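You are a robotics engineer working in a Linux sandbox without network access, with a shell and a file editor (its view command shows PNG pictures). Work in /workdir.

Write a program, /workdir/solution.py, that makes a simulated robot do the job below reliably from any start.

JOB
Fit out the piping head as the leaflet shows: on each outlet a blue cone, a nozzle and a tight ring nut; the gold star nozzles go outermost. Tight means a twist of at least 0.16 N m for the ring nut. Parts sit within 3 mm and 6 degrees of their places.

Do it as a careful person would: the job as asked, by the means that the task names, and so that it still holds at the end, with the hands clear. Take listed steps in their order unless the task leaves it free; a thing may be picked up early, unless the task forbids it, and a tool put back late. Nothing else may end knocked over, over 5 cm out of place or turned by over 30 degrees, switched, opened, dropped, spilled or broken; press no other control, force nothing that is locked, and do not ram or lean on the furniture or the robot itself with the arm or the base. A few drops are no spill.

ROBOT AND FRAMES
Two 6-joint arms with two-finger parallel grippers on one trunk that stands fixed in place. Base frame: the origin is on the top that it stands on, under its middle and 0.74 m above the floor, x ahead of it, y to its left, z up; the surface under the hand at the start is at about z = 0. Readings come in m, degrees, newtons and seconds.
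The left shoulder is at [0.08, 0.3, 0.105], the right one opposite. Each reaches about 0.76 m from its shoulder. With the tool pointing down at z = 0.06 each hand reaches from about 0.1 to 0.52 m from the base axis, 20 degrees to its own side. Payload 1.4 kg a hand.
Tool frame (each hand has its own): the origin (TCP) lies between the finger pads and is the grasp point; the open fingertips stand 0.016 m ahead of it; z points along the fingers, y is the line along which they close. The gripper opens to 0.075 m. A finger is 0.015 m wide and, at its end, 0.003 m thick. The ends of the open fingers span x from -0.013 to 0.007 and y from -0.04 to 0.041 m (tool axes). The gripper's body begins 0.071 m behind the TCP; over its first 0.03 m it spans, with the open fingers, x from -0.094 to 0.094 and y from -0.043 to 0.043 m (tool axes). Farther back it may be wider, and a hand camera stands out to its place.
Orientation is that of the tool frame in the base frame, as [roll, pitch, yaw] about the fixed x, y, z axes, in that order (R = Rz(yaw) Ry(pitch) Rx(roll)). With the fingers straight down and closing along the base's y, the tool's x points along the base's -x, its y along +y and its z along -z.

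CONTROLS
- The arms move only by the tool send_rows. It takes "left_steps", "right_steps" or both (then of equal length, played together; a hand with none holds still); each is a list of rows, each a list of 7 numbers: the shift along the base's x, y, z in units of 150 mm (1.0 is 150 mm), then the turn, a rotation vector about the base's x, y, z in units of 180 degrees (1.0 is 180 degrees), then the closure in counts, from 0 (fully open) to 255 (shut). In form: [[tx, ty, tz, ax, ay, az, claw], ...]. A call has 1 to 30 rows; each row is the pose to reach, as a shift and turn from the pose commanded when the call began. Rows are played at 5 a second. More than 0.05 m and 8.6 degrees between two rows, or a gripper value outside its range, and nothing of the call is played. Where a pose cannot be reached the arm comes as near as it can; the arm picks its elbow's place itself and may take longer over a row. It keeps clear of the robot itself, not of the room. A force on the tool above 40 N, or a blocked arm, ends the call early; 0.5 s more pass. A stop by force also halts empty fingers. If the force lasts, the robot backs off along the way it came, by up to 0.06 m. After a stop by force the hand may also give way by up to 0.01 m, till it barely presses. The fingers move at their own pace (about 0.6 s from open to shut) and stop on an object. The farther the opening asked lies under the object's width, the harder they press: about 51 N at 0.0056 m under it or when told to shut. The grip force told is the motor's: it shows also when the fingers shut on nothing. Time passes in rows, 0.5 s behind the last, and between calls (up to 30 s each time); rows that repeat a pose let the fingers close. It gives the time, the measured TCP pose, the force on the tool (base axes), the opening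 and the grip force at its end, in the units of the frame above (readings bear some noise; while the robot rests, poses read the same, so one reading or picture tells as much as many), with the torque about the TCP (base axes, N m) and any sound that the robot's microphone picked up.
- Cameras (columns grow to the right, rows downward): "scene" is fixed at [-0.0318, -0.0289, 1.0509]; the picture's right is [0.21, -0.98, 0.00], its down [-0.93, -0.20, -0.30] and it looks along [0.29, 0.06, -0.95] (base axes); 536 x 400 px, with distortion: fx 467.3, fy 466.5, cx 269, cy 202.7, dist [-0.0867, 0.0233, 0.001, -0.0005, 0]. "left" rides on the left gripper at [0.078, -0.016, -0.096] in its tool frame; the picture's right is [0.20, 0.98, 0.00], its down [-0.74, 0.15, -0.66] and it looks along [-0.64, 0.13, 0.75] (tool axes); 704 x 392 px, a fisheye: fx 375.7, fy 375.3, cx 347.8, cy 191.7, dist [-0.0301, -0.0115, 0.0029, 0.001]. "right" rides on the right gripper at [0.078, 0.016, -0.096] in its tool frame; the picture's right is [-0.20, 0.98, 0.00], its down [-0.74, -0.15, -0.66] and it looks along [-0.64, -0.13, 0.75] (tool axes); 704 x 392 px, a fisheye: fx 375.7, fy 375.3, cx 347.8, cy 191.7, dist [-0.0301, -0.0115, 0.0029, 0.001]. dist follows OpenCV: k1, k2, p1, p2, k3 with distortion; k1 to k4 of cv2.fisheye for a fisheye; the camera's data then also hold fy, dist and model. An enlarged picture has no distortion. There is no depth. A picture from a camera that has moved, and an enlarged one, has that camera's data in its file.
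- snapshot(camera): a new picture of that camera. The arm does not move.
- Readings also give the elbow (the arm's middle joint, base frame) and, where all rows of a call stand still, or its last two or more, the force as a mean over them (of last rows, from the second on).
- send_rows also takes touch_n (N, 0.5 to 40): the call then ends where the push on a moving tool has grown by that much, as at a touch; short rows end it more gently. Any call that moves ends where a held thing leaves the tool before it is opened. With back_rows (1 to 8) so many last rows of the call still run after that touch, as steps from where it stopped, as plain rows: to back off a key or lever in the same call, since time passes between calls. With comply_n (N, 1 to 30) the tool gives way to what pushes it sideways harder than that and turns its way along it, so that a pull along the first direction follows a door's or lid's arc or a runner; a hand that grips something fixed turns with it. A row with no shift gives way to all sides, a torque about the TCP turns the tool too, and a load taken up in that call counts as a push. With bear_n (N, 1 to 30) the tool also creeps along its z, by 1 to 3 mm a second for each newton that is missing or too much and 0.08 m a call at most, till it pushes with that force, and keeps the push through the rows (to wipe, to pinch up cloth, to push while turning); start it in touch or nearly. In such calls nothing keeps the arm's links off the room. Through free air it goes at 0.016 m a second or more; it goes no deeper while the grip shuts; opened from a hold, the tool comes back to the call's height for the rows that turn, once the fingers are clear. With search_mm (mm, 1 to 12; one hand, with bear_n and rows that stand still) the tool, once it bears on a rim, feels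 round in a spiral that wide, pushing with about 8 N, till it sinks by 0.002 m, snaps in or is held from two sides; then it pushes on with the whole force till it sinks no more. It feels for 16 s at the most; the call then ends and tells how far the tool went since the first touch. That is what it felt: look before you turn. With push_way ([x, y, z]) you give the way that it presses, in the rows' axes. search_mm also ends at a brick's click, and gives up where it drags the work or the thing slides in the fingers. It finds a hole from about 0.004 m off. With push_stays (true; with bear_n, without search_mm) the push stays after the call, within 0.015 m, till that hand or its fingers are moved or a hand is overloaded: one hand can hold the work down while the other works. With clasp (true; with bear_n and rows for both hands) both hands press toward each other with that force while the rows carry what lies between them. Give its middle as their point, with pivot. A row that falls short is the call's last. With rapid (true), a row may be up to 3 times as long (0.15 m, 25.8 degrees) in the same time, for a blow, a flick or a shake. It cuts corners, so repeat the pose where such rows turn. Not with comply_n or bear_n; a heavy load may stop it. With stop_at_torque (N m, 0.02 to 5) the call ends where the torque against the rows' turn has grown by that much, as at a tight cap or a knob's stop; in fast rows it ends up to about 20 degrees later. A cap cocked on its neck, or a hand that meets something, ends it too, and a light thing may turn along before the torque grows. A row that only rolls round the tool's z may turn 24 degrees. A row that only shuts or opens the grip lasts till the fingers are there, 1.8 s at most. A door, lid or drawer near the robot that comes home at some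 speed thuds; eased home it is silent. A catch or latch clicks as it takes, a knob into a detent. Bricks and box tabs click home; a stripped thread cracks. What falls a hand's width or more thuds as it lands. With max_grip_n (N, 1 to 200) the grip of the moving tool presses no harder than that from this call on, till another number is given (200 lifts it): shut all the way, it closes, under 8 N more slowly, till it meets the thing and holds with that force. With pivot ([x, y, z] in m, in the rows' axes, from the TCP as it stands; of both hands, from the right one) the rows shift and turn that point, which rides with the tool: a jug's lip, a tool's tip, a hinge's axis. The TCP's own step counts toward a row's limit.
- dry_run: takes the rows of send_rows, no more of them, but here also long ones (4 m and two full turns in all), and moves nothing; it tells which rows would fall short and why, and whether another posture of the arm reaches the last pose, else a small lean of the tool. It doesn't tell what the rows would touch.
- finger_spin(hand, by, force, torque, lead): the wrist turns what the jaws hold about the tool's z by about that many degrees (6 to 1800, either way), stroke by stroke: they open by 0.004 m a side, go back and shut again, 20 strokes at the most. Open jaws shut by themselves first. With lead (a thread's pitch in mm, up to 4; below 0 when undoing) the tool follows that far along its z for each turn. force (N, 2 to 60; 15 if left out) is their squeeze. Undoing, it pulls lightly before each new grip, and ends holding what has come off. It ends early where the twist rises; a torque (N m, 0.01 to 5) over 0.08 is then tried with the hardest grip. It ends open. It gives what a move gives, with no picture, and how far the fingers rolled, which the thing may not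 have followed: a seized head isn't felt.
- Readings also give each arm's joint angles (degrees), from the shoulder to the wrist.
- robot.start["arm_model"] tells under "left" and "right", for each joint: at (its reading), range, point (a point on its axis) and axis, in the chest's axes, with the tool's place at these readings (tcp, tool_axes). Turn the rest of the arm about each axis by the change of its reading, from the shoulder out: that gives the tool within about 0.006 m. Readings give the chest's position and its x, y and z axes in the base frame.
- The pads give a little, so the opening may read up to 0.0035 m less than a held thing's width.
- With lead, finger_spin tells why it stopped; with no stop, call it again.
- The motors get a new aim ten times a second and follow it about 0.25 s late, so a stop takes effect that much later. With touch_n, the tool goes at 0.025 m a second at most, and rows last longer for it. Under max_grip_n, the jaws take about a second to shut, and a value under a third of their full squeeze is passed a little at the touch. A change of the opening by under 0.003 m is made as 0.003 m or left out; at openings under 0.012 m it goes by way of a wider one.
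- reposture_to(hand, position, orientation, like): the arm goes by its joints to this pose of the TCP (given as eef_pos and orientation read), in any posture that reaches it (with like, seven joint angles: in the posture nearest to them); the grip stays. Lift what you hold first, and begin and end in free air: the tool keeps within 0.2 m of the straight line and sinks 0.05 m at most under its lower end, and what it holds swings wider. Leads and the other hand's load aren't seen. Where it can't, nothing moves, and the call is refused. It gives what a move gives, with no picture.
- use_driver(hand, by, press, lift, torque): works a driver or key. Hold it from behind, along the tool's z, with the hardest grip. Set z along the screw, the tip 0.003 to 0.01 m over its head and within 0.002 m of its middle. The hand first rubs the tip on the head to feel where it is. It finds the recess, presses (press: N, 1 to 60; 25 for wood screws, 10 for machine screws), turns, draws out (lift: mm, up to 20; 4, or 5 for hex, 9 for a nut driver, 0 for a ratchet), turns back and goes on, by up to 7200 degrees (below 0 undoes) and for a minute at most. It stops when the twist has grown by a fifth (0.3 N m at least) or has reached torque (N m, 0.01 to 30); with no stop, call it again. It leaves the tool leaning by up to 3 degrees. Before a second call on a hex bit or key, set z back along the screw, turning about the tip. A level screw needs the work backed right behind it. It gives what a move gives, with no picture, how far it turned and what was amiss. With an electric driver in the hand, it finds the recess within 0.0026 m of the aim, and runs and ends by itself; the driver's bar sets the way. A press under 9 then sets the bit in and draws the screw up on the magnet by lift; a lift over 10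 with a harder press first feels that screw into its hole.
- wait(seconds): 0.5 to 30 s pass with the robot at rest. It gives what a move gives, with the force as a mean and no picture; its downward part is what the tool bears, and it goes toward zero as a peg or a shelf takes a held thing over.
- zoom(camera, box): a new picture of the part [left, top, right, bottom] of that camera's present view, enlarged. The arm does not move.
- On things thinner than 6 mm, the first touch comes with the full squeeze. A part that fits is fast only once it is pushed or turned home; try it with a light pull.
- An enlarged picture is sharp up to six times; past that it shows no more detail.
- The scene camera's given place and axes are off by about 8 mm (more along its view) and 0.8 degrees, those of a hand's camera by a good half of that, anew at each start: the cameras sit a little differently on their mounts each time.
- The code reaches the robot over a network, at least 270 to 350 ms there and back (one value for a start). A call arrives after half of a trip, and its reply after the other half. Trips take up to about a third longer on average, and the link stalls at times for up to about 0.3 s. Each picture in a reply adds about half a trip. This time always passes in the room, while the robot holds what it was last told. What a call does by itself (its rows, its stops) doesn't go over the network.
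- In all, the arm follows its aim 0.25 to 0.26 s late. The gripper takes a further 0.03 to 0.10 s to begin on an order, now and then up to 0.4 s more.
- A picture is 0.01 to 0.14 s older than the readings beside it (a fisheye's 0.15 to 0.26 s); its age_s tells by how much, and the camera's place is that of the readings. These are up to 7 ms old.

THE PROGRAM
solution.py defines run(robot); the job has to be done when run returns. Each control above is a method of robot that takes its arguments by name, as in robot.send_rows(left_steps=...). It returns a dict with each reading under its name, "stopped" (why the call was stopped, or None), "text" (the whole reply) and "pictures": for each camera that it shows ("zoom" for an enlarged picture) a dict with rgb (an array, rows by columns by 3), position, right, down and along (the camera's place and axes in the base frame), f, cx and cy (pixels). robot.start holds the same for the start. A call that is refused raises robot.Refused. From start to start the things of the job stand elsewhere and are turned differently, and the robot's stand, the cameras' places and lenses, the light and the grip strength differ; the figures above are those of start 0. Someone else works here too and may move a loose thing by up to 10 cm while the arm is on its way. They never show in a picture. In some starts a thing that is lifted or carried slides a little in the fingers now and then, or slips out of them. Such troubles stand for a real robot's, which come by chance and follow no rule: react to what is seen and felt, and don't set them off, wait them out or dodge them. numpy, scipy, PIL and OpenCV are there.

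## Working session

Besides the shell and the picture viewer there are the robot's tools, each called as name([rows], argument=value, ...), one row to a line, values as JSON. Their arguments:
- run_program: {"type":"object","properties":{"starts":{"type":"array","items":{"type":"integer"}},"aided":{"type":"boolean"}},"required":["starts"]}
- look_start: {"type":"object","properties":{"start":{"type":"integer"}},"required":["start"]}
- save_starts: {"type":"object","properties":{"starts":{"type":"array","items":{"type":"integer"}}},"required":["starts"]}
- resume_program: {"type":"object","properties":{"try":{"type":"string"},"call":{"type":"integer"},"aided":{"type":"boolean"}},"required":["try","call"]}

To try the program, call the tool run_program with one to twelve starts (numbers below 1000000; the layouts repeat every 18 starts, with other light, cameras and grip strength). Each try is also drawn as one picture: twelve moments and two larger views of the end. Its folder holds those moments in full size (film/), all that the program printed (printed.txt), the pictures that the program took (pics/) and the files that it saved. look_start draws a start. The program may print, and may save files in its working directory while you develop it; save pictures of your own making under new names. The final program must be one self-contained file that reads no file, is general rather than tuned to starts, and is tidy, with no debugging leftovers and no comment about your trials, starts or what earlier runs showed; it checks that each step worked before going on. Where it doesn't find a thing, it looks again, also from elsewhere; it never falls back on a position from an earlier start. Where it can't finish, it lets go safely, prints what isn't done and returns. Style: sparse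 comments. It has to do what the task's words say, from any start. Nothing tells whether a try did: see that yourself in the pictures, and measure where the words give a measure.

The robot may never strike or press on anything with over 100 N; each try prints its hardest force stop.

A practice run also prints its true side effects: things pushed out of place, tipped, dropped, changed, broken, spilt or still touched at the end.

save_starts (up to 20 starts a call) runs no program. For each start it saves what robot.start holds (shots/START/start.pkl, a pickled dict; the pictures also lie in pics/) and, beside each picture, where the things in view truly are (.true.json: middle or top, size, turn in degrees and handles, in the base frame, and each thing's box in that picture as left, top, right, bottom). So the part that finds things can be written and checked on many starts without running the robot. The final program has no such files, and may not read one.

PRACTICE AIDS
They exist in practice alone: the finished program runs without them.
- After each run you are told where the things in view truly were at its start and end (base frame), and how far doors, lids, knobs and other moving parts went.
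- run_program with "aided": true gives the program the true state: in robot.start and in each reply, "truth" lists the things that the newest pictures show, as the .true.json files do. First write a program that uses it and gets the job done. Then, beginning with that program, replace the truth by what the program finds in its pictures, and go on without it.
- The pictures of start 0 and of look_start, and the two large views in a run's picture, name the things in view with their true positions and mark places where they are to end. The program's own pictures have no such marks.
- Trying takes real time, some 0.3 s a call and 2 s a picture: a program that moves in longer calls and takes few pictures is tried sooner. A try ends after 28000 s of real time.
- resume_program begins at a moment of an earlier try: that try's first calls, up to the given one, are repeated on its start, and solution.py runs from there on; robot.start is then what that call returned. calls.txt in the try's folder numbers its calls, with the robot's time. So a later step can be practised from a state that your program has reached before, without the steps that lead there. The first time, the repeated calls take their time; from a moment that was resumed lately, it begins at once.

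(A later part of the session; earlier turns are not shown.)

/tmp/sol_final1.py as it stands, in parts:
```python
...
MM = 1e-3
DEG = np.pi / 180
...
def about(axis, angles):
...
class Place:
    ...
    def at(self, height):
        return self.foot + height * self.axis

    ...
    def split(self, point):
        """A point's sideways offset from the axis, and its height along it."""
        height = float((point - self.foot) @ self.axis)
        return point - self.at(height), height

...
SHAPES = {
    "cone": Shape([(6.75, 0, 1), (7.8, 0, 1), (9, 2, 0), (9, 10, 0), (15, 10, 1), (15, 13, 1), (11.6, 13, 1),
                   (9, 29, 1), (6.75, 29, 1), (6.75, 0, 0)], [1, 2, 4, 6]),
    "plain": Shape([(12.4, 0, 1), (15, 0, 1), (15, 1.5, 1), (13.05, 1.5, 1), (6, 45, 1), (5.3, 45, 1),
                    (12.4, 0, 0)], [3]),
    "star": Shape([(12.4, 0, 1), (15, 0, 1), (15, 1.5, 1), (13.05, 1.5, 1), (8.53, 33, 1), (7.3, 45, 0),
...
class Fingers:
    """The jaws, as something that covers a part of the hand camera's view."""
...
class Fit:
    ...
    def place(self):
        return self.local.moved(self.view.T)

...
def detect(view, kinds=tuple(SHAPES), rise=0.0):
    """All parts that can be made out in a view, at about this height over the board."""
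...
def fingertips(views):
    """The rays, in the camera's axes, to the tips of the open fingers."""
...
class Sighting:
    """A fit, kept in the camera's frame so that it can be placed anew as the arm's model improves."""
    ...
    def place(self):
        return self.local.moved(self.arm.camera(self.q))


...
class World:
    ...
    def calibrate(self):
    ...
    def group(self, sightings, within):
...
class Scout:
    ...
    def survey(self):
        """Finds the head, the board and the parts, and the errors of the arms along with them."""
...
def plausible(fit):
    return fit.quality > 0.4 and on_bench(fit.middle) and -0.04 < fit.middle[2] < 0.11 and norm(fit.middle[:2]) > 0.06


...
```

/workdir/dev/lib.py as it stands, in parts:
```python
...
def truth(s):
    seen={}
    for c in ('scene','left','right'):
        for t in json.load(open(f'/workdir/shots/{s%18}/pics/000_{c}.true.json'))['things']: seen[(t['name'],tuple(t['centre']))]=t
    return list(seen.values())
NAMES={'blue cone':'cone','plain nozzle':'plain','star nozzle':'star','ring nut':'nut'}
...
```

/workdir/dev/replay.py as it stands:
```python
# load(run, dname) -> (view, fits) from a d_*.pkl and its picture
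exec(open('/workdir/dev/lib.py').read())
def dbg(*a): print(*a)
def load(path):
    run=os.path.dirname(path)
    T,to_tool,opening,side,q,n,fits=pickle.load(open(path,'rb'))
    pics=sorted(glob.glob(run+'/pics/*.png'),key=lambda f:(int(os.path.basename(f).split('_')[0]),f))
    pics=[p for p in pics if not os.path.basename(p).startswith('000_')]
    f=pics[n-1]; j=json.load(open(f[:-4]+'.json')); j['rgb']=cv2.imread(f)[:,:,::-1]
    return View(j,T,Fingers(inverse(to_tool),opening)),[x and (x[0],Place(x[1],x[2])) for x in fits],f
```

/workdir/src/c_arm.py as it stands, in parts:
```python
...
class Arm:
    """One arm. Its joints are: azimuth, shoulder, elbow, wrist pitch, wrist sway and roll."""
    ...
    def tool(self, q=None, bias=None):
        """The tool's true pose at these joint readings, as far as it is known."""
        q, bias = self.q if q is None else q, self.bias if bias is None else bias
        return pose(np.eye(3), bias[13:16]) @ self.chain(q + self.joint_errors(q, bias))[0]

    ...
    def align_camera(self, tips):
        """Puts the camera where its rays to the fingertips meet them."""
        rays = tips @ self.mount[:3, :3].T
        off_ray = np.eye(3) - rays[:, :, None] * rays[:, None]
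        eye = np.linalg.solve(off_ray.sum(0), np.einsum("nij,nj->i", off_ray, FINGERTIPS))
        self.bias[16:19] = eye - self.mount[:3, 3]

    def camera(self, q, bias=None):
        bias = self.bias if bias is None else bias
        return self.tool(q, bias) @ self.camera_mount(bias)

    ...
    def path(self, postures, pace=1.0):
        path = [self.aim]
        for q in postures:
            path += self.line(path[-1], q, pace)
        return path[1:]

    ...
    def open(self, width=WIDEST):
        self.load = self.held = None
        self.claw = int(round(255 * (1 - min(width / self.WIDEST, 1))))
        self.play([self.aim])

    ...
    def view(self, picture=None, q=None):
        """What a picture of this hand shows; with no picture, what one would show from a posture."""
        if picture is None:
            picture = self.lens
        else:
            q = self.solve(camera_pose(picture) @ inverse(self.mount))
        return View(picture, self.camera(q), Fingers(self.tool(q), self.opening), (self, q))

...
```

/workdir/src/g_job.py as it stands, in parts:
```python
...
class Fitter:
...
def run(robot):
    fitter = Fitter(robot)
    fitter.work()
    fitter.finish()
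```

run_program(starts=[1008,1009,1010,1011,1012,1013,1014,1015,1016,1017,1018,1019])

```text
start 1008: the program ran to its end; ended at 1453 s after 865 calls; force stops 0; side effects: none; picture: runs/027_start1008/film.png
truly, at the start (base frame, m): piping head middle [0.26, 0.03, 0.036], turned -90.0 degrees; blue cone middle [0.169, 0.074, 0.015], turned -112.0 degrees; star nozzle middle [0.472, -0.021, 0.035], turned 142.0 degrees; blue cone middle [0.164, 0.235, 0.015], turned 96.0 degrees; plain nozzle middle [0.405, -0.038, 0.035], turned 112.0 degrees; blue cone middle [0.161, -0.053, 0.015], turned -108.0 degrees; plain nozzle middle [0.409, 0.062, 0.035], turned -160.0 degrees; blue cone middle [0.26, -0.296, 0.027], turned 7.0 degrees; star nozzle middle [0.477, 0.069, 0.035], turned -116.0 degrees; ring nut middle [0.407, 0.34, 0.021], turned 89.0 degrees; ring nut middle [0.472, 0.183, 0.021], turned -147.0 degrees; ring nut middle [0.442, -0.099, 0.021], turned 108.0 degrees; ring nut middle [0.321, -0.328, 0.021], turned -169.0 degrees; nozzle board middle [0.335, 0.03, 0.011], turned -90.0 degrees; piping head leaflet middle [0.616, 0.003, 0.133], turned -90.0 degrees
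truly, at the end (base frame, m): piping head middle [0.259, 0.03, 0.036], turned -90.0 degrees; star nozzle middle [0.259, 0.135, 0.086], turned 145.0 degrees; plain nozzle middle [0.259, -0.005, 0.086], turned 148.0 degrees; plain nozzle middle [0.259, 0.065, 0.086], turned -169.0 degrees; star nozzle middle [0.259, -0.074, 0.086], turned -75.0 degrees; ring nut middle [0.259, 0.135, 0.06], turned -10.0 degrees; ring nut middle [0.259, 0.065, 0.06], turned 152.0 degrees; ring nut middle [0.259, -0.005, 0.06], turned 149.0 degrees; ring nut middle [0.259, -0.075, 0.06], turned -73.0 degrees
Setback: a star is not where it was seen
Setback: a star is not where it was seen
All four outlets are fitted and their nuts are tight.

start 1009: the program ran to its end; ended at 1445 s after 836 calls; force stops 0; side effects: none; picture: runs/027_start1009/film.png
truly, at the start (base frame, m): piping head middle [0.216, -0.049, 0.036], turned -90.0 degrees; blue cone middle [0.238, 0.311, 0.027], turned -151.0 degrees; star nozzle middle [0.352, 0.012, 0.035], turned 24.0 degrees; blue cone middle [0.159, 0.169, 0.027], turned -127.0 degrees; plain nozzle middle [0.416, -0.107, 0.035], turned 54.0 degrees; blue cone middle [0.222, -0.292, 0.027], turned 56.0 degrees; plain nozzle middle [0.358, 0.146, 0.035], turned -4.0 degrees; blue cone middle [0.127, -0.175, 0.015], turned -16.0 degrees; star nozzle middle [0.417, -0.03, 0.035], turned 50.0 degrees; ring nut middle [0.396, 0.211, 0.021], turned 35.0 degrees; ring nut middle [0.416, 0.069, 0.021], turned 15.0 degrees; ring nut middle [0.32, -0.133, 0.021], turned -161.0 degrees; ring nut middle [0.273, -0.42, 0.021], turned 175.0 degrees; nozzle board middle [0.291, -0.049, 0.011], turned -90.0 degrees; piping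 head leaflet middle [0.567, 0.003, 0.133], turned -88.0 degrees
truly, at the end (base frame, m): piping head middle [0.215, -0.049, 0.036], turned -90.0 degrees; star nozzle middle [0.214, 0.055, 0.086], turned 16.0 degrees; plain nozzle middle [0.215, -0.085, 0.086], turned 76.0 degrees; plain nozzle middle [0.215, -0.015, 0.086], turned -54.0 degrees; star nozzle middle [0.215, -0.154, 0.086], turned 21.0 degrees; ring nut middle [0.215, 0.056, 0.06], turned -99.0 degrees; ring nut middle [0.215, -0.014, 0.06], turned -69.0 degrees; ring nut middle [0.215, -0.084, 0.06], turned -163.0 degrees; ring nut middle [0.215, -0.154, 0.06], turned -63.0 degrees
Setback: the left arm stopped: stopped in row 2 (left hand): the held thing left the tool; the commanded pose is now the measured one
All four outlets are fitted and their nuts are tight.

start 1010: the program ran to its end; ended at 1533 s after 924 calls; force stops 0; side effects: none; picture: runs/027_start1010/film.png
truly, at the start (base frame, m): piping head middle [0.144, 0.057, 0.036], turned 89.0 degrees; blue cone middle [0.19, 0.318, 0.027], turned -21.0 degrees; star nozzle middle [0.389, 0.112, 0.035], turned -119.0 degrees; blue cone middle [0.217, 0.057, 0.027], turned 170.0 degrees; plain nozzle middle [0.321, -0.122, 0.035], turned 25.0 degrees; blue cone middle [0.198, -0.269, 0.027], turned 148.0 degrees; plain nozzle middle [0.373, -0.06, 0.035], turned 37.0 degrees; blue cone middle [0.24, -0.029, 0.027], turned -8.0 degrees; star nozzle middle [0.411, -0.118, 0.035], turned 167.0 degrees; ring nut middle [0.302, 0.351, 0.021], turned -147.0 degrees; ring nut middle [0.37, 0.172, 0.021], turned -178.0 degrees; ring nut middle [0.361, 0.023, 0.021], turned -15.0 degrees; ring nut middle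 [0.405, -0.347, 0.021], turned 48.0 degrees; piping head leaflet middle [0.563, -0.026, 0.133], turned -88.0 degrees; nozzle board middle [0.286, -0.029, 0.011], turned -91.0 degrees
truly, at the end (base frame, m): piping head middle [0.144, 0.057, 0.036], turned 89.0 degrees; star nozzle middle [0.147, 0.162, 0.086], turned -129.0 degrees; plain nozzle middle [0.144, 0.022, 0.086], turned 75.0 degrees; plain nozzle middle [0.145, 0.092, 0.086], turned 84.0 degrees; star nozzle middle [0.142, -0.048, 0.086], turned -75.0 degrees; ring nut middle [0.146, 0.162, 0.06], turned -178.0 degrees; ring nut middle [0.145, 0.092, 0.06], turned 108.0 degrees; ring nut middle [0.144, 0.022, 0.06], turned -73.0 degrees; ring nut middle [0.142, -0.048, 0.06], turned -172.0 degrees
All four outlets are fitted and their nuts are tight.

start 1011: the program ran to its end; ended at 1432 s after 858 calls; force stops 0; side effects: none; picture: runs/027_start1011/film.png
truly, at the start (base frame, m): piping head middle [0.201, 0.056, 0.036], turned -91.0 degrees; blue cone middle [0.186, 0.421, 0.027], turned -169.0 degrees; star nozzle middle [0.404, 0.227, 0.035], turned -45.0 degrees; blue cone middle [0.13, 0.16, 0.027], turned -175.0 degrees; plain nozzle middle [0.377, -0.108, 0.035], turned -176.0 degrees; blue cone middle [0.215, -0.281, 0.027], turned 95.0 degrees; plain nozzle middle [0.323, 0.047, 0.035], turned 45.0 degrees; blue cone middle [0.103, -0.127, 0.015], turned 54.0 degrees; star nozzle middle [0.419, 0.145, 0.035], turned -32.0 degrees; ring nut middle [0.349, 0.413, 0.021], turned 101.0 degrees; ring nut middle [0.339, 0.244, 0.021], turned 76.0 degrees; ring nut middle [0.418, -0.039, 0.021], turned 84.0 degrees; ring nut middle [0.33, -0.292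, 0.021], turned -64.0 degrees; nozzle board middle [0.276, 0.055, 0.011], turned -91.0 degrees; piping head leaflet middle [0.565, 0.03, 0.133], turned -90.0 degrees
truly, at the end (base frame, m): piping head middle [0.202, 0.056, 0.036], turned -91.0 degrees; star nozzle middle [0.203, 0.161, 0.086], turned -59.0 degrees; plain nozzle middle [0.202, 0.021, 0.086], turned -130.0 degrees; plain nozzle middle [0.202, 0.09, 0.086], turned 26.0 degrees; star nozzle middle [0.2, -0.05, 0.086], turned -91.0 degrees; ring nut middle [0.203, 0.161, 0.06], turned 1.0 degrees; ring nut middle [0.202, 0.091, 0.06], turned 12.0 degrees; ring nut middle [0.201, 0.021, 0.06], turned 136.0 degrees; ring nut middle [0.2, -0.049, 0.06], turned -45.0 degrees
Setback: the cone did not go on
All four outlets are fitted and their nuts are tight.

start 1012: the program ran to its end; ended at 1528 s after 942 calls; force stops 0; side effects: none; picture: runs/027_start1012/film.png
truly, at the start (base frame, m): piping head middle [0.226, 0.101, 0.036], turned -90.0 degrees; star nozzle middle [0.367, 0.048, 0.035], turned -178.0 degrees; plain nozzle middle [0.393, -0.084, 0.035], turned -28.0 degrees; blue cone middle [0.153, 0.025, 0.027], turned 15.0 degrees; plain nozzle middle [0.398, 0.287, 0.035], turned -9.0 degrees; blue cone middle [0.251, -0.206, 0.027], turned -108.0 degrees; star nozzle middle [0.425, 0.235, 0.035], turned 124.0 degrees; ring nut middle [0.369, 0.384, 0.021], turned -80.0 degrees; ring nut middle [0.349, 0.178, 0.021], turned 39.0 degrees; ring nut middle [0.315, 0.013, 0.021], turned -3.0 degrees; ring nut middle [0.343, -0.3, 0.017], turned -33.0 degrees; nozzle board middle [0.301, 0.101, 0.011], turned -90.0 degrees; piping head leaflet middle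 [0.565, 0.08, 0.133], turned -90.0 degrees
truly, at the end (base frame, m): piping head middle [0.227, 0.101, 0.036], turned -90.0 degrees; star nozzle middle [0.227, -0.005, 0.086], turned 140.0 degrees; plain nozzle middle [0.227, 0.065, 0.086], turned 15.0 degrees; plain nozzle middle [0.227, 0.136, 0.086], turned -55.0 degrees; star nozzle middle [0.227, 0.205, 0.086], turned 98.0 degrees; ring nut middle [0.227, 0.206, 0.06], turned -93.0 degrees; ring nut middle [0.227, 0.136, 0.06], turned 12.0 degrees; ring nut middle [0.227, 0.066, 0.06], turned 18.0 degrees; ring nut middle [0.227, -0.004, 0.06], turned -58.0 degrees
Setback: a nut is not where it was seen
All four outlets are fitted and their nuts are tight.

start 1013: the program ran to its end; ended at 1340 s after 823 calls; force stops 0; side effects: none; picture: runs/027_start1013/film.png
truly, at the start (base frame, m): piping head middle [0.219, -0.095, 0.036], turned 113.0 degrees; blue cone middle [0.189, 0.115, 0.027], turned 60.0 degrees; star nozzle middle [0.419, -0.038, 0.035], turned 175.0 degrees; blue cone middle [0.194, 0.203, 0.027], turned 95.0 degrees; plain nozzle middle [0.37, -0.103, 0.035], turned 165.0 degrees; blue cone middle [0.308, -0.302, 0.027], turned 64.0 degrees; plain nozzle middle [0.455, -0.133, 0.035], turned -71.0 degrees; blue cone middle [0.253, -0.351, 0.027], turned 149.0 degrees; star nozzle middle [0.45, 0.076, 0.035], turned 76.0 degrees; ring nut middle [0.416, 0.263, 0.021], turned -68.0 degrees; ring nut middle [0.381, 0.094, 0.021], turned 5.0 degrees; ring nut middle [0.45, -0.204, 0.021], turned -27.0 degrees; ring nut middle [0.412, -0.464, 0.021], turned 39.0 degrees; nozzle board middle [0.335, -0.118, 0.011], turned -90.0 degrees; piping head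 leaflet middle [0.611, -0.109, 0.133], turned -90.0 degrees
truly, at the end (base frame, m): piping head middle [0.221, -0.095, 0.036], turned 113.0 degrees; star nozzle middle [0.262, -0.191, 0.086], turned 161.0 degrees; plain nozzle middle [0.207, -0.063, 0.086], turned -169.0 degrees; plain nozzle middle [0.234, -0.127, 0.086], turned -55.0 degrees; star nozzle middle [0.178, 0.002, 0.086], turned 41.0 degrees; ring nut middle [0.179, 0.002, 0.06], turned -143.0 degrees; ring nut middle [0.207, -0.063, 0.06], turned -104.0 degrees; ring nut middle [0.234, -0.127, 0.06], turned -19.0 degrees; ring nut middle [0.262, -0.191, 0.06], turned 73.0 degrees
All four outlets are fitted and their nuts are tight.

start 1014: the program ran to its end; ended at 1449 s after 823 calls; force stops 0; side effects: none; picture: runs/027_start1014/film.png
truly, at the start (base frame, m): piping head middle [0.172, 0.011, 0.034], turned 103.0 degrees; blue cone middle [0.269, 0.296, 0.027], turned -16.0 degrees; star nozzle middle [0.333, 0.031, 0.035], turned -173.0 degrees; blue cone middle [0.14, 0.21, 0.013], turned -116.0 degrees; plain nozzle middle [0.482, 0.066, 0.035], turned 149.0 degrees; blue cone middle [0.299, -0.091, 0.027], turned 146.0 degrees; plain nozzle middle [0.479, 0.009, 0.035], turned 40.0 degrees; blue cone middle [0.286, -0.149, 0.027], turned -177.0 degrees; star nozzle middle [0.325, 0.155, 0.035], turned -107.0 degrees; ring nut middle [0.334, 0.354, 0.021], turned -148.0 degrees; ring nut middle [0.39, 0.09, 0.021], turned 105.0 degrees; ring nut middle [0.417, -0.09, 0.021], turned 147.0 degrees; ring nut middle [0.417, -0.306, 0.021], turned 11.0 degrees; nozzle board middle [0.335, -0.007, 0.011], turned -91.0 degrees; piping head leaflet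 middle [0.615, 0.03, 0.133], turned -90.0 degrees
truly, at the end (base frame, m): piping head middle [0.169, 0.01, 0.034], turned 102.0 degrees; star nozzle middle [0.185, -0.092, 0.086], turned 167.0 degrees; plain nozzle middle [0.155, 0.044, 0.082], turned 51.0 degrees; plain nozzle middle [0.17, -0.024, 0.084], turned 85.0 degrees; star nozzle middle [0.14, 0.113, 0.08], turned -125.0 degrees; ring nut middle [0.144, 0.113, 0.055], turned 126.0 degrees; ring nut middle [0.159, 0.044, 0.057], turned 65.0 degrees; ring nut middle [0.174, -0.024, 0.059], turned -170.0 degrees; ring nut middle [0.189, -0.092, 0.061], turned 51.0 degrees
All four outlets are fitted and their nuts are tight.

start 1015: the program ran to its end; ended at 1387 s after 822 calls; force stops 0; side effects: none; picture: runs/027_start1015/film.png
truly, at the start (base frame, m): piping head middle [0.172, -0.04, 0.035], turned -113.0 degrees; blue cone middle [0.221, 0.291, 0.027], turned 42.0 degrees; star nozzle middle [0.343, -0.155, 0.035], turned -144.0 degrees; blue cone middle [0.189, 0.223, 0.027], turned -55.0 degrees; plain nozzle middle [0.378, -0.212, 0.035], turned -11.0 degrees; blue cone middle [0.267, -0.244, 0.027], turned -90.0 degrees; plain nozzle middle [0.466, 0.17, 0.035], turned 47.0 degrees; blue cone middle [0.298, -0.317, 0.027], turned 134.0 degrees; star nozzle middle [0.33, 0.164, 0.035], turned 12.0 degrees; ring nut middle [0.396, 0.347, 0.021], turned 69.0 degrees; ring nut middle [0.469, 0.084, 0.021], turned -12.0 degrees; ring nut middle [0.352, 0.018, 0.021], turned 0.0 degrees; ring nut middle [0.444, -0.313, 0.021], turned -129.0 degrees; nozzle board middle [0.334, -0.029, 0.011], turned -90.0 degrees; piping head leaflet middle [0.613,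 -0.015, 0.133], turned -90.0 degrees
truly, at the end (base frame, m): piping head middle [0.17, -0.039, 0.035], turned -113.0 degrees; star nozzle middle [0.123, -0.136, 0.08], turned -120.0 degrees; plain nozzle middle [0.151, -0.072, 0.082], turned 21.0 degrees; plain nozzle middle [0.177, -0.007, 0.085], turned 9.0 degrees; star nozzle middle [0.204, 0.058, 0.088], turned -19.0 degrees; ring nut middle [0.207, 0.058, 0.063], turned -40.0 degrees; ring nut middle [0.127, -0.136, 0.054], turned -80.0 degrees; ring nut middle [0.18, -0.007, 0.06], turned -48.0 degrees; ring nut middle [0.154, -0.072, 0.057], turned -67.0 degrees
Setback: a star is not where it was seen
All four outlets are fitted and their nuts are tight.

start 1016: the program ran to its end; ended at 1652 s after 937 calls; force stops 0; side effects: none; picture: runs/027_start1016/film.png
truly, at the start (base frame, m): piping head middle [0.254, -0.013, 0.036], turned -88.0 degrees; blue cone middle [0.287, 0.288, 0.027], turned -164.0 degrees; star nozzle middle [0.357, 0.055, 0.035], turned 14.0 degrees; blue cone middle [0.171, -0.123, 0.015], turned 138.0 degrees; plain nozzle middle [0.394, -0.187, 0.035], turned -16.0 degrees; blue cone middle [0.272, -0.227, 0.027], turned -88.0 degrees; plain nozzle middle [0.466, 0.074, 0.035], turned 165.0 degrees; blue cone middle [0.13, -0.125, 0.014], turned 151.0 degrees; star nozzle middle [0.478, -0.034, 0.035], turned 177.0 degrees; ring nut middle [0.367, 0.369, 0.021], turned 118.0 degrees; ring nut middle [0.322, 0.205, 0.021], turned 173.0 degrees; ring nut middle [0.37, -0.056, 0.021], turned -50.0 degrees; ring nut middle [0.402, -0.287, 0.021], turned -13.0 degrees; nozzle board middle [0.329, -0.01, 0.011], turned -88.0 degrees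; piping head leaflet middle [0.61, -0.009, 0.133], turned -89.0 degrees
truly, at the end (base frame, m): piping head middle [0.254, -0.013, 0.036], turned -88.0 degrees; star nozzle middle [0.249, 0.093, 0.086], turned 16.0 degrees; plain nozzle middle [0.256, -0.047, 0.086], turned -13.0 degrees; plain nozzle middle [0.252, 0.022, 0.086], turned 160.0 degrees; star nozzle middle [0.257, -0.117, 0.086], turned -174.0 degrees; ring nut middle [0.25, 0.092, 0.06], turned 38.0 degrees; ring nut middle [0.253, 0.022, 0.06], turned 137.0 degrees; ring nut middle [0.255, -0.048, 0.06], turned -59.0 degrees; ring nut middle [0.258, -0.117, 0.06], turned 10.0 degrees
Setback: a plain is not where it was seen
Setback: no way to grasp a plain was found
Setback: a plain is not where it was seen
Setback: a nut is not where it was seen
All four outlets are fitted and their nuts are tight.

start 1017: the program ran to its end; ended at 1318 s after 783 calls; force stops 0; side effects: none; picture: runs/027_start1017/film.png
truly, at the start (base frame, m): piping head middle [0.26, -0.02, 0.036], turned -90.0 degrees; blue cone middle [0.254, 0.325, 0.027], turned 121.0 degrees; star nozzle middle [0.428, 0.19, 0.035], turned 32.0 degrees; blue cone middle [0.186, 0.024, 0.027], turned -91.0 degrees; plain nozzle middle [0.381, -0.122, 0.035], turned 122.0 degrees; blue cone middle [0.163, -0.198, 0.015], turned -79.0 degrees; plain nozzle middle [0.464, -0.231, 0.035], turned -150.0 degrees; blue cone middle [0.255, -0.332, 0.027], turned -95.0 degrees; star nozzle middle [0.454, 0.111, 0.035], turned 155.0 degrees; ring nut middle [0.459, 0.252, 0.021], turned -81.0 degrees; ring nut middle [0.449, -0.013, 0.021], turned -16.0 degrees; ring nut middle [0.474, -0.12,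 0.021], turned -143.0 degrees; ring nut middle [0.435, -0.314, 0.021], turned 71.0 degrees; nozzle board middle [0.335, -0.02, 0.011], turned -90.0 degrees; piping head leaflet middle [0.615, -0.02, 0.133], turned -90.0 degrees
truly, at the end (base frame, m): piping head middle [0.259, -0.02, 0.036], turned -90.0 degrees; plain nozzle middle [0.259, -0.054, 0.086], turned 141.0 degrees; plain nozzle middle [0.259, 0.015, 0.086], turned -96.0 degrees; star nozzle middle [0.258, -0.125, 0.086], turned 102.0 degrees; ring nut middle [0.26, 0.085, 0.06], turned -155.0 degrees; ring nut middle [0.259, 0.015, 0.06], turned 16.0 degrees; ring nut middle [0.259, -0.055, 0.06], turned -96.0 degrees; ring nut middle [0.259, -0.125, 0.06], turned 147.0 degrees
All four outlets are fitted and their nuts are tight.

start 1018: the program ran to its end; ended at 2682 s after 1346 calls; force stops 0; side effects: none; picture: runs/027_start1018/film.png
truly, at the start (base frame, m): piping head middle [0.184, 0.049, 0.036], turned 82.0 degrees; blue cone middle [0.221, 0.27, 0.027], turned -45.0 degrees; star nozzle middle [0.37, 0.097, 0.035], turned 104.0 degrees; blue cone middle [0.176, 0.387, 0.027], turned 162.0 degrees; plain nozzle middle [0.321, 0.114, 0.035], turned 91.0 degrees; blue cone middle [0.293, 0.018, 0.027], turned -158.0 degrees; plain nozzle middle [0.385, -0.14, 0.035], turned 102.0 degrees; blue cone middle [0.258, -0.261, 0.027], turned -69.0 degrees; star nozzle middle [0.462, 0.272, 0.035], turned 104.0 degrees; ring nut middle [0.313, 0.389, 0.021], turned -22.0 degrees; ring nut middle [0.323, 0.267, 0.021], turned -134.0 degrees; ring nut middle [0.313, -0.099, 0.021], turned -107.0 degrees; ring nut middle [0.422, -0.235, 0.021], turned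 -21.0 degrees; nozzle board middle [0.326, 0.071, 0.011], turned -88.0 degrees; piping head leaflet middle [0.614, 0.065, 0.133], turned -92.0 degrees
truly, at the end (base frame, m): piping head middle [0.184, 0.05, 0.036], turned 82.0 degrees; star nozzle middle [0.2, 0.153, 0.086], turned 172.0 degrees; plain nozzle middle [0.188, 0.084, 0.086], turned 52.0 degrees; plain nozzle middle [0.179, 0.016, 0.086], turned 142.0 degrees; ring nut middle [0.199, 0.153, 0.06], turned -77.0 degrees; ring nut middle [0.179, 0.015, 0.06], turned 13.0 degrees; ring nut middle [0.189, 0.084, 0.06], turned -98.0 degrees
Setback: an outlet is not to be seen
Setback: an outlet is not to be seen
Setback: an outlet is not to be seen
Setback: an outlet is not to be seen
Setback: a star is not where it was seen
Setback: a star is not where it was seen
Setback: a star is not where it was seen
Setback: an outlet is not to be seen
Setback: a nut is not where it was seen
Setback: a nut is not where it was seen
All four outlets are fitted and their nuts are tight.

start 1019: the program ran to its end; ended at 1440 s after 858 calls; force stops 0; side effects: none; picture: runs/027_start1019/film.png
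truly, at the start (base frame, m): piping head middle [0.26, -0.02, 0.036], turned -90.0 degrees; blue cone middle [0.154, 0.314, 0.013], turned 29.0 degrees; star nozzle middle [0.468, 0.148, 0.035], turned -107.0 degrees; blue cone middle [0.166, 0.184, 0.015], turned -13.0 degrees; plain nozzle middle [0.337, -0.086, 0.035], turned 13.0 degrees; blue cone middle [0.271, -0.347, 0.027], turned -68.0 degrees; plain nozzle middle [0.389, -0.026, 0.035], turned 36.0 degrees; blue cone middle [0.187, -0.053, 0.027], turned 166.0 degrees; star nozzle middle [0.451, 0.076, 0.035], turned 90.0 degrees; ring nut middle [0.311, 0.329, 0.021], turned -163.0 degrees; ring nut middle [0.47, -0.068, 0.021], turned 88.0 degrees; ring nut middle [0.472, -0.229, 0.021], turned 150.0 degrees; ring nut middle [0.349, -0.379, 0.021], turned -49.0 degrees; nozzle board middle [0.335, -0.02, 0.011], turned -90.0 degrees; piping head leaflet middle [0.615, -0.02, 0.133], turned -90.0 degrees
truly, at the end (base frame, m): piping head middle [0.259, -0.019, 0.036], turned -90.0 degrees; star nozzle middle [0.259, 0.085, 0.086], turned -110.0 degrees; plain nozzle middle [0.259, -0.054, 0.086], turned 17.0 degrees; plain nozzle middle [0.259, 0.015, 0.086], turned 54.0 degrees; star nozzle middle [0.259, -0.124, 0.086], turned 62.0 degrees; ring nut middle [0.26, 0.086, 0.06], turned 107.0 degrees; ring nut middle [0.259, 0.016, 0.06], turned 124.0 degrees; ring nut middle [0.259, -0.054, 0.06], turned -154.0 degrees; ring nut middle [0.259, -0.124, 0.06], turned -38.0 degrees
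All four outlets are fitted and their nuts are tight.
```

```bash
cd /workdir; ls runs/027_start1018 runs/027_start1018/film; ls runs/027_start1018/pics | wc -l; ls runs/027_start1018/pics | tail -5
```

```text
runs/027_start1018:
calls.txt
film
film.png
pics
printed.txt
solution.py

runs/027_start1018/film:
00_0s.png
01_51s.png
02_144s.png
03_223s.png
04_428s.png
05_659s.png
06_915s.png
07_1128s.png
08_1554s.png
09_1912s.png
10_2488s.png
11_2682s.png
500
985_right.png
986_zoom.json
986_zoom.png
991_zoom.json
991_zoom.png
```

View /workdir/runs/027_start1018/film.png

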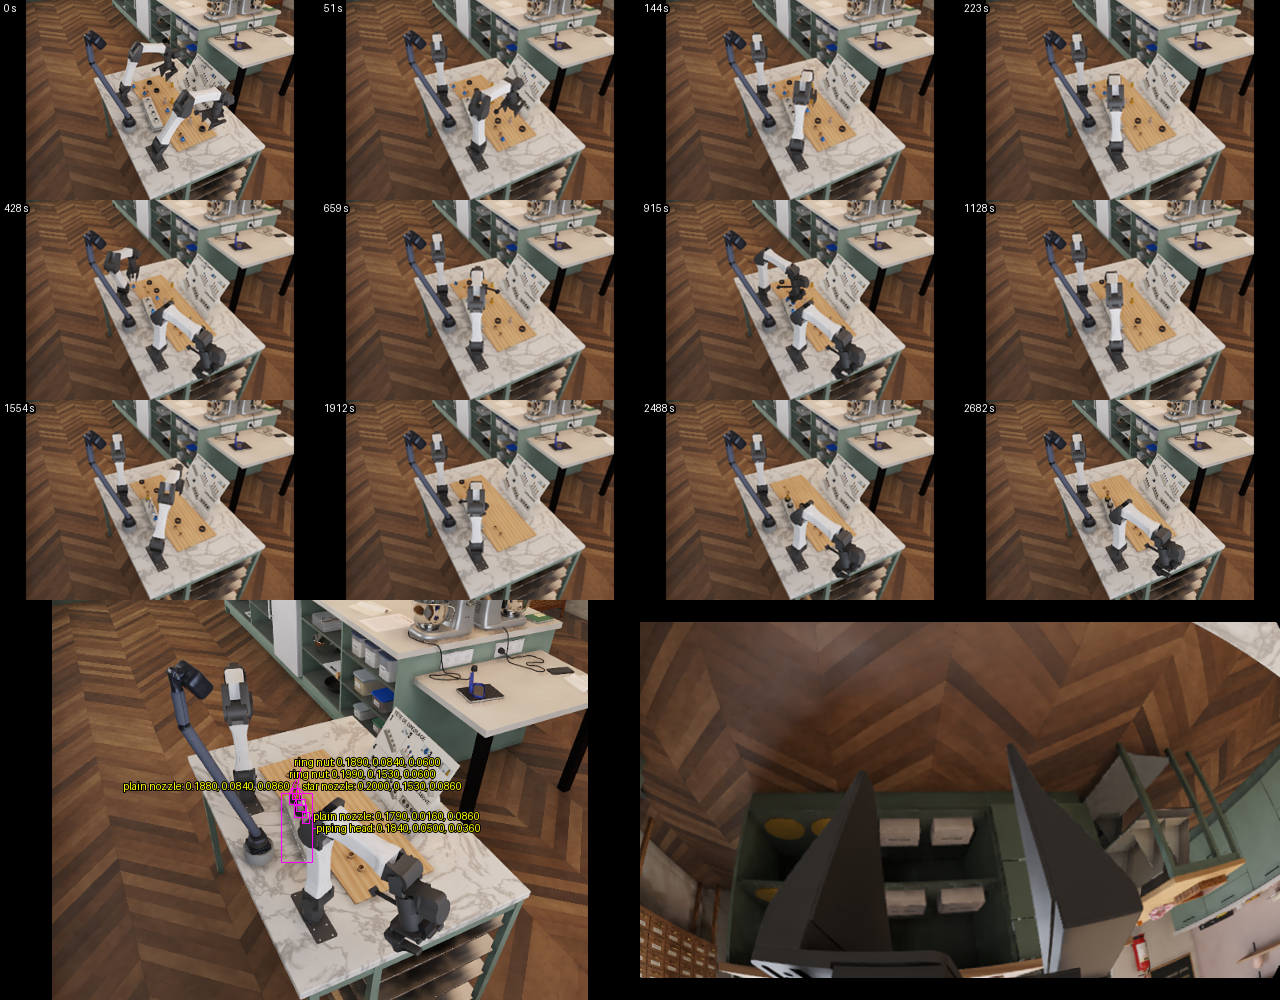

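```bash
cd /workdir/runs/027_start1018 && cat ../../dev/tile.py; ls pics/*.png | sed 's/pics\///;s/.png//' | sort -n | sed 's/_zoom/z/;s/_left/L/;s/_right/R/' | tr '\n' ' '; python3 ../../dev/tile.py /tmp/t.png 8 0.22 $(ls pics/*_zoom.png | sort -t/ -k2 -n | head -48)
```

```text
import sys,cv2,numpy as np
out=sys.argv[1]; n=int(sys.argv[2]); sc=float(sys.argv[3]); fs=sys.argv[4:]
ims=[cv2.imread(f) for f in fs]
ims=[cv2.resize(i,None,fx=sc,fy=sc,interpolation=cv2.INTER_AREA if sc<1 else cv2.INTER_CUBIC) for i in ims]
H=max(i.shape[0] for i in ims);W=max(i.shape[1] for i in ims)
R=(len(ims)+n-1)//n
c=np.zeros((R*H,n*W,3),np.uint8)
for k,(i,f) in enumerate(zip(ims,fs)):
    cv2.putText(i,f.split('/')[-1][:-4],(4,14),0,0.5,(0,255,255),1)
    c[k//n*H:k//n*H+i.shape[0],k%n*W:k%n*W+i.shape[1]]=i
cv2.imwrite(out,c)
000L 000R 000_scene 005L 009L 012L 016L 020L 024L 027L 033R 036R 040R 044R 047R 051R 055R 059R 062R 066R 070R 074R 078R 081R 086L 090L 093L 101R 102z 105z 115z 119z 123z 135z 141R 142z 147z 155z 159z 164z 176z 183L 184z 187z 195z 200z 204z 210R 216z 222R 226R 233z 239R 244z 255z 262L 263z 266z 273z 278z 282z 288R 294z 299R 302R 309z 315R 318R 325z 335z 342L 343z 346z 353z 358z 363z 369R 372R 376L 381R 386z 390R 393R 399z 403R 406R 412z 422z 428L 429z 432z 440z 444z 449z 453L 458z 462z 473z 478L 479z 482z 489z 494z 498z 509z 514L 515z 518z 530z 534z 539z 549z 555R 556z 560z 567z 571z 575z 578R 581R 587L 592R 596R 600z 604z 618z 624L 625z 629z 637z 641z 645z 651R 654R 659L 664R 667R 670R 673R 677R 682L 687R 690R 696z 703R 706R 712z 717R 720R 725L 729R 732R 735R 738R 743z 753z 762R 763z 770R 771z 776z 783z 787z 792z 805z 811R 812z 818L 825R 826z 836R 837z 841z 851z 856z 861z 872z 877R 878z 881z 889z 893z 899z 908z 919z 927z 937z 946z 956z 967z 985R 986z 991z 1001z 1005z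 1012z 1018z 1028z 1038z 1048z 1057z 1067z 1079z 1097L 1098z 1101z 1111z 1115z 1119z 1125R 1128R 1135z 1140R 1143R 1149z 1155R 1159R 1163L 1167z 1178z 1185R 1186z 1194L 1195z 1202L 1203z 1206z 1216z 1220z 1226z 1234z 1245z 1253z 1263z 1271z 1281z 1292z 1317R 1318z 1321z 1328z 1332z 1339z 1347z 1355z 1366z 1375z 1387z 1395z 1404z 
```

View /tmp/t.png

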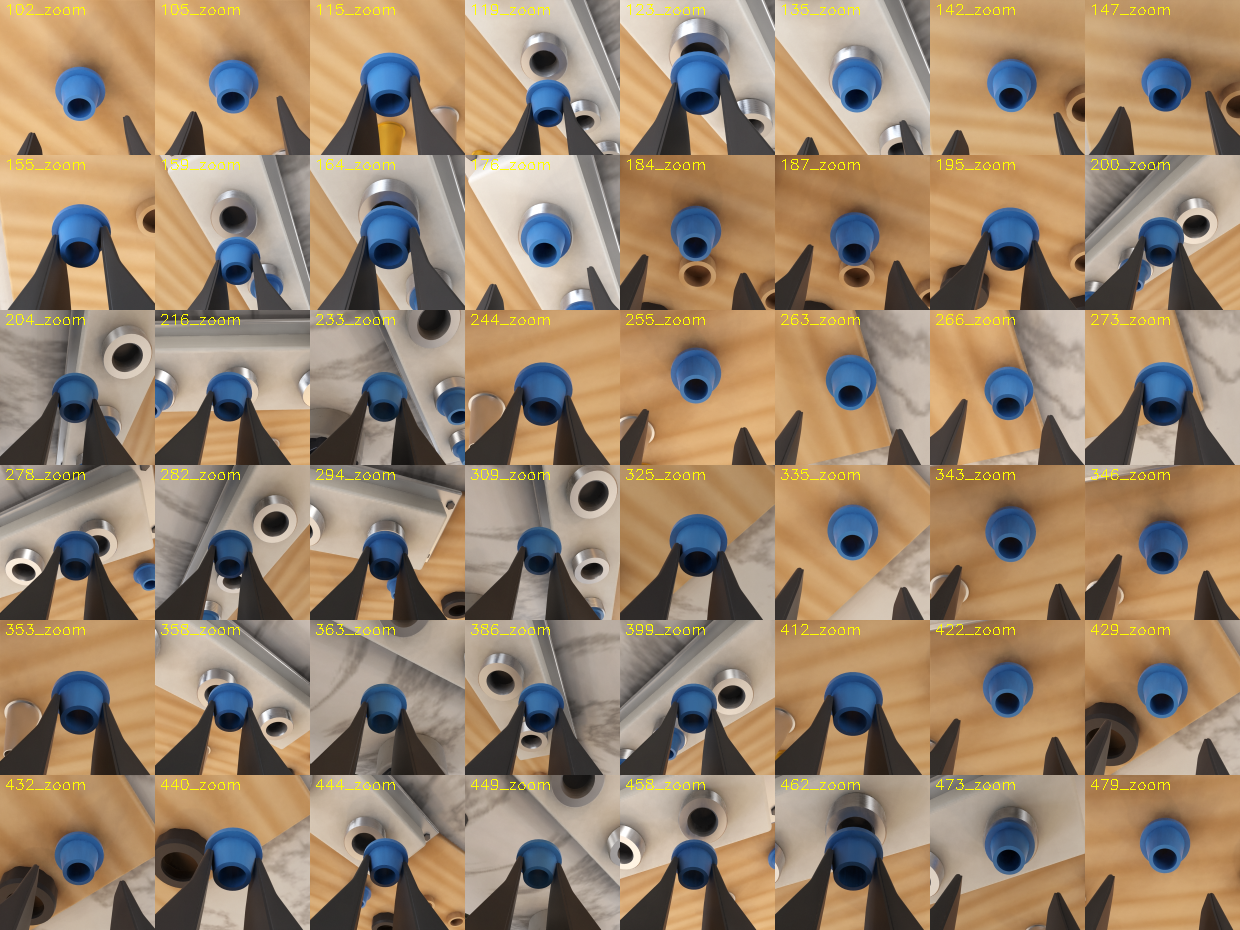

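save_starts(starts=[1018])

```text
shots/1018: start.pkl, pics/000_scene.true.json, pics/000_right.true.json, pics/000_left.true.json
```

```bash
cd /workdir; ls dev shots | tr '\n' ' '; cat runs/027_start1018/pics/005_left.json; echo; cat dev/plan.py | head -40; cat dev/ck.py
```

```text
dev: alldet.py an1.py an2.py body.py body2.py build.py cal.py ck.py det.pkl det.py ed.py evalfit.py hand.py k0.py lastnuts.py lib.py lint.py mont.py plan.py plot.py probe2.py rec.py replay.py shapefit.py src_v1 sum.py tile.py x1.py x2.py  shots: 0 1 10 1018 11 12 13 14 15 16 17 2 3 4 5 6 7 8 9 {"position": [0.2501, -0.0441, 0.2753], "right": [-0.9288, 0.3319, -0.165], "down": [0.2474, 0.8865, 0.3912], "along": [0.276, 0.3225, -0.9055], "f": 375.7, "cx": 347.8, "cy": 191.7, "fy": 375.3, "dist": [-0.0301, -0.0115, 0.0029, 0.001], "model": "fisheye", "age_s": 0.194}
# offline planner check on the true layouts
exec(open('dev/lib.py').read())
LOG=[]
def dbg(*a): LOG.append(a)
def build(s):
    class Rb:
        start=pickle.load(open(f'shots/{s}/start.pkl','rb'))
        def dry_run(**k): return {'text':''}
    F=Fitter(Rb); F.scout.make_room=id; W=F.world; rng=np.random.default_rng(s)
    for t in truth(s):
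        c=np.array(t['centre']); yaw=t['yaw']*DEG; tilt=t['tilt']*DEG
        if t['name'] in NAMES:
            k=NAMES[t['name']]; ax=about(2,rng.uniform(0,6.3))@about(1,tilt)@UP; W.things.append(Thing(k,Place(c-SHAPES[k].middle*ax,ax)))
        elif t['name']=='nozzle board': W.board=pose(about(2,yaw+np.pi/2),np.r_[c[:2],0])
        elif t['name']=='piping head':
            R=about(2,yaw)@about(0,tilt); W.head=pose(R,c+R[:,2]*.024)
            W.outlets=[Outlet(n) for n in NOZZLES]
            for i,o in enumerate(W.outlets): o.place=Place(carry(W.head,np.array([(i-1.5)*.07,0,0])),R[:,2])
    return F
if __name__=='__main__':
  for s in map(int,sys.argv[1:]):
    F=build(s);W=F.world;out=[];t0=time.time()
    for stage in range(3):
        for _ in range(14):
            O=[o for o in W.outlets if o.filled==stage]
            if not any(W.loose(o.next) for o in O): break
            part,o=F.planner.next_pair(O)
            try: arm,T,held,rel=F.planner.grasp(part,o)
            except Setback as e: out.append(f'FAIL {part.kind}{np.round(part.middle,3)}');W.things.remove(part);o.filled+=1;continue
            p=[l for l in LOG if l[0]=='plan'][-1]
            if rel is None: W.things.remove(part);arm.load,arm.held=part,held;F.planner.approach(arm,o,part.kind,held);arm.load=None;o.filled+=1;out.append(f'{part.kind[0]}{arm.side[0].upper()}{p[3]:.0f}({p[5]:.1f}+{p[7]:.1f})')
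            else:
                pl=held.moved(rel);tl=round(angle(pl.axis,UP)/DEG);rest=RELEASES[part.kind][tl];ax=about(2,np.arctan2(pl.axis[1],pl.axis[0]))@about(1,rest*DEG)@UP;sh=SHAPES[part.kind]
                part.place=Place(np.r_[pl.at(sh.middle)[:2],BOARD_TOP+sh.rest_height(rest*DEG)]-sh.middle*ax,ax);out.append(f'[{part.kind[0]}{arm.side[0].upper()}{p[3]:.0f}({p[5]:.1f}+{p[9]:.1f})>{tl}]')
    print(s,' '.join(out),f'{time.time()-t0:.0f}s',flush=True)
# F = ck('runs/X/ck_NNNN.pkl')
exec(open('/workdir/dev/replay.py').read())
import io
class _Rb:
    def dry_run(**k): return {'text':''}
def ck(path):
    class U(pickle.Unpickler):
        def persistent_load(s,k): return _Rb if k=='robot' else np.zeros(k,np.uint8) if isinstance(k,tuple) else globals()[k]
    return U(open(path,'rb')).load()[1]
```

```bash
cd /workdir && cat dev/lib.py; cat > dev/survey.py <<'E'
# replays the first survey round of a run; caches the sightings
exec(open('/workdir/dev/lib.py').read())
import os,json,glob,copy
def dbg(*a): pass
def pic(p):
    d=json.load(open(p[:-4]+'.json'));d['rgb']=cv2.imread(p)[:,:,::-1].copy();return d
def first_round(run,count=14):
    s=int(run.split('start')[-1])
    class Rb: start=pickle.load(open(f'/workdir/shots/{s}/start.pkl','rb'))
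    F=Fitter(Rb);W=F.world;arms={a.side:a for a in F.arms}
    files=[p for p in sorted(glob.glob(f'/workdir/runs/{run}/pics/*.png'),key=lambda p:int(os.path.basename(p).split('_')[0]))[3:]][:count]
    views=[arms[p[:-4].split('_')[-1]].view(pic(p)) for p in files]
    for arm in F.arms:
        W.tips[arm]=fingertips([v for v in views[:14] if v.source[0] is arm]);arm.align_camera(W.tips[arm])
    S=[]
    for i,v in enumerate(views):
        arm,q=v.source;v.T,v.fingers=arm.camera(q),Fingers(arm.tool(q),Arm.WIDEST)
        for f in detect(v):
            if plausible(f): S.append(Sighting(f));S[-1].i=i
        v.levels.clear()
    return F,S,views
def true_points(s):
    out=[]
    for t in truth(s%18):
        c=np.array(t['centre'])
        if t['name'] in NAMES: out.append((NAMES[t['name']],c))
        elif t['name']=='piping head':
            R=about(2,t['yaw']*DEG)@about(0,t['tilt']*DEG);out+=[('outlet',c+R@np.array([(i-1.5)*.07,0,.024+SHAPES['outlet'].middle])) for i in range(4)]
    return out
def err(kind,p,TP):
    c=[p-x for k,x in TP if k==kind]
    return min(c,key=norm) if c else np.full(3,np.nan)
E
cat > /tmp/s1.py <<'E'
exec(open('/workdir/dev/survey.py').read())
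np.set_printoptions(precision=0,suppress=True,linewidth=200)
F,S,V=first_round('027_start1018',24);W=F.world;TP=true_points(1018)
for i in range(14):
    print(i,V[i].source[0].side[0],' '.join(f"{s.kind[0]}{err(s.kind,s.place.at(SHAPES[s.kind].middle),TP)/MM}".replace('.','') for s in S if s.i==i and s.kind!='holder'))
np.set_printoptions(precision=1)
for n in (14,24):
  for within in (12,20,28,14):
    W.things=W.group([s for s in S if s.i<n],within*MM);W.calibrate()
    print(n,within,len(W.things),'shared',sum(len({s.arm for s in t.sightings})>1 for t in W.things),[np.nanmedian([err(s.kind,s.place.at(SHAPES[s.kind].middle),TP)/MM for s in S if s.arm is a],axis=0) for a in F.arms])
for a in F.arms: print(a.side,a.bias[:13]/DEG,a.bias[13:19]/MM)
E
time python3 /tmp/s1.py
```

```text
import sys,pickle,json,glob,time,os
for f in sorted(glob.glob('/workdir/src/[a-y]_*.py')): exec(compile(open(f).read(),f,'exec'))
np.set_printoptions(precision=2,suppress=True,linewidth=200)
def truth(s):
    seen={}
    for c in ('scene','left','right'):
        for t in json.load(open(f'/workdir/shots/{s%18}/pics/000_{c}.true.json'))['things']: seen[(t['name'],tuple(t['centre']))]=t
    return list(seen.values())
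NAMES={'blue cone':'cone','plain nozzle':'plain','star nozzle':'star','ring nut':'nut'}
def campose(p):
    U,_,V=np.linalg.svd(np.array([p['right'],p['down'],p['along']]).T);return pose(U@V,p['position'])
def rdpose(r,side): return pose(Rotation.from_euler('xyz',r[side+'_orientation'],degrees=True).as_matrix(),r[side+'_eef_pos'])
def draw(view,fits,label=True):
    im=view.rgb[:,:,::-1].copy()
    for f in fits:
        if f is None: continue
        u=view.outline(SHAPES[f.kind],f.place,(),max(1e-3,3/view.scale(f.middle)))[1]
        for a in u: cv2.circle(im,(int(a[0]*8),int(a[1]*8)),4,(0,255,0),-1,cv2.LINE_AA,3)
        if label and len(u): cv2.putText(im,f'{f.kind[0]}{f.quality:.2f}',tuple((u.min(0)+[0,-2]).astype(int).tolist()),0,0.55,(0,0,255),2)
    return im
def tile(ims,n,out,sc=1):
    ims=[cv2.resize(i,None,fx=sc,fy=sc,interpolation=cv2.INTER_AREA) for i in ims]
    H=max(i.shape[0] for i in ims);W=max(i.shape[1] for i in ims);c=np.zeros(((len(ims)+n-1)//n*H,n*W,3),np.uint8)
    for k,i in enumerate(ims): c[k//n*H:k//n*H+i.shape[0],k%n*W:k%n*W+i.shape[1]]=i
    cv2.imwrite(out,c)
0 l c[ 1 17 -8] o[ 4 16  2] o[ 3 17 -1] p[ 4 16 -3] s[ 2 14 -7]
1 l c[-10  -0  -1] n[-10  -1  -8] n[-7 -0 -6] o[-7  1  1]
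2 l n[-10 -12  -6] n[-12 -12  -6] c[-9 -9  4]
3 l c[-2 14 -9] o[ 4 13  6] o[ 3 14  3] s[ 0 11 -7]
4 l c[-13  -2  -3] n[-11  -2 -10] c[-11  -1  -0]
5 l s[-4  7 -7]
6 l o[ 1 15  0] s[ -1  11 -10] s[ 4  9 -4]
7 r n[ 9 -2  7] c[  7 -10  -1]
8 r n[10 13  9] n[13 14 17] p[18 20  7] c[ 7 15  6]
9 r n[17  9 14] p[13  8 13] c[13  9  4] p[11  7  8]
10 r 
11 r c[ 3 13 13] c[12 10  1] s[ 0 14 19]
12 r n[12 17 18] n[ 8 17 17]
13 r c[  5 -17  -1]
14 12 29 shared 0 [array([ 9.9, -3.1,  0.2]), array([-12.2,   7.8,  -1.4])]
14 20 22 shared 0 [array([10.5, -2.9, -0.1]), array([-24.8,   3.4,  -1.1])]
14 28 22 shared 0 [array([10.5, -2.9, -0.1]), array([-24.8,   3.4,  -1.1])]
14 14 22 shared 0 [array([10.5, -2.9, -0.1]), array([-24.8,   3.4,  -1.1])]
24 12 31 shared 0 [array([12.8, -3.3, -0.6]), array([-21.7,   2.3,  -1.7])]
24 20 30 shared 0 [array([12.8, -3.3, -0.6]), array([-22. ,   2.3,  -1.6])]
24 28 30 shared 0 [array([12.8, -3.3, -0.6]), array([-22. ,   2.3,  -1.6])]
24 14 30 shared 0 [array([12.8, -3.3, -0.6]), array([-22. ,   2.3,  -1.6])]
left [ 0.  -0.3 -0.  -3.   1.8 -1.  -0.4  0.2 -0.4 -0.1 -0.4  0.1 -1. ] [  0.   -0.    0.7 -11.2   5.   -0.6]
right [ 0.  -0.3  1.3  4.  -1.8  1.1 -0.2  0.3 -0.2  0.2 -0.6  0.   0.8] [ 0.   0.  -1.1 -3.8  9.4  0.2]
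real	0m13.082s
user	0m13.809s
sys	0m0.366s
```

save_starts(starts=[1008,1009,1010,1011,1012,1013,1014,1015,1016,1017,1019,112,130,148,166,96,161,80,83,86])

```text
shots/1008: start.pkl, pics/000_scene.true.json, pics/000_right.true.json, pics/000_left.true.json
shots/1009: start.pkl, pics/000_scene.true.json, pics/000_right.true.json, pics/000_left.true.json
shots/1010: start.pkl, pics/000_scene.true.json, pics/000_right.true.json, pics/000_left.true.json
shots/1011: start.pkl, pics/000_scene.true.json, pics/000_right.true.json, pics/000_left.true.json
shots/1012: start.pkl, pics/000_scene.true.json, pics/000_right.true.json, pics/000_left.true.json
shots/1013: start.pkl, pics/000_scene.true.json, pics/000_right.true.json, pics/000_left.true.json
shots/1014: start.pkl, pics/000_scene.true.json, pics/000_right.true.json, pics/000_left.true.json
shots/1015: start.pkl, pics/000_scene.true.json, pics/000_right.true.json, pics/000_left.true.json
shots/1016: start.pkl, pics/000_scene.true.json, pics/000_right.true.json, pics/000_left.true.json
shots/1017: start.pkl, pics/000_scene.true.json, pics/000_right.true.json, pics/000_left.true.json
shots/1019: start.pkl, pics/000_scene.true.json, pics/000_right.true.json, pics/000_left.true.json
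shots/112: start.pkl, pics/000_scene.true.json, pics/000_right.true.json, pics/000_left.true.json
shots/130: start.pkl, pics/000_scene.true.json, pics/000_right.true.json, pics/000_left.true.json
shots/148: start.pkl, pics/000_scene.true.json, pics/000_right.true.json, pics/000_left.true.json
shots/166: start.pkl, pics/000_scene.true.json, pics/000_right.true.json, pics/000_left.true.json
shots/96: start.pkl, pics/000_scene.true.json, pics/000_right.true.json, pics/000_left.true.json
shots/161: start.pkl, pics/000_scene.true.json, pics/000_right.true.json, pics/000_left.true.json
shots/80: start.pkl, pics/000_scene.true.json, pics/000_right.true.json, pics/000_left.true.json
shots/83: start.pkl, pics/000_scene.true.json, pics/000_right.true.json, pics/000_left.true.json
shots/86: start.pkl, pics/000_scene.true.json, pics/000_right.true.json, pics/000_left.true.json
```

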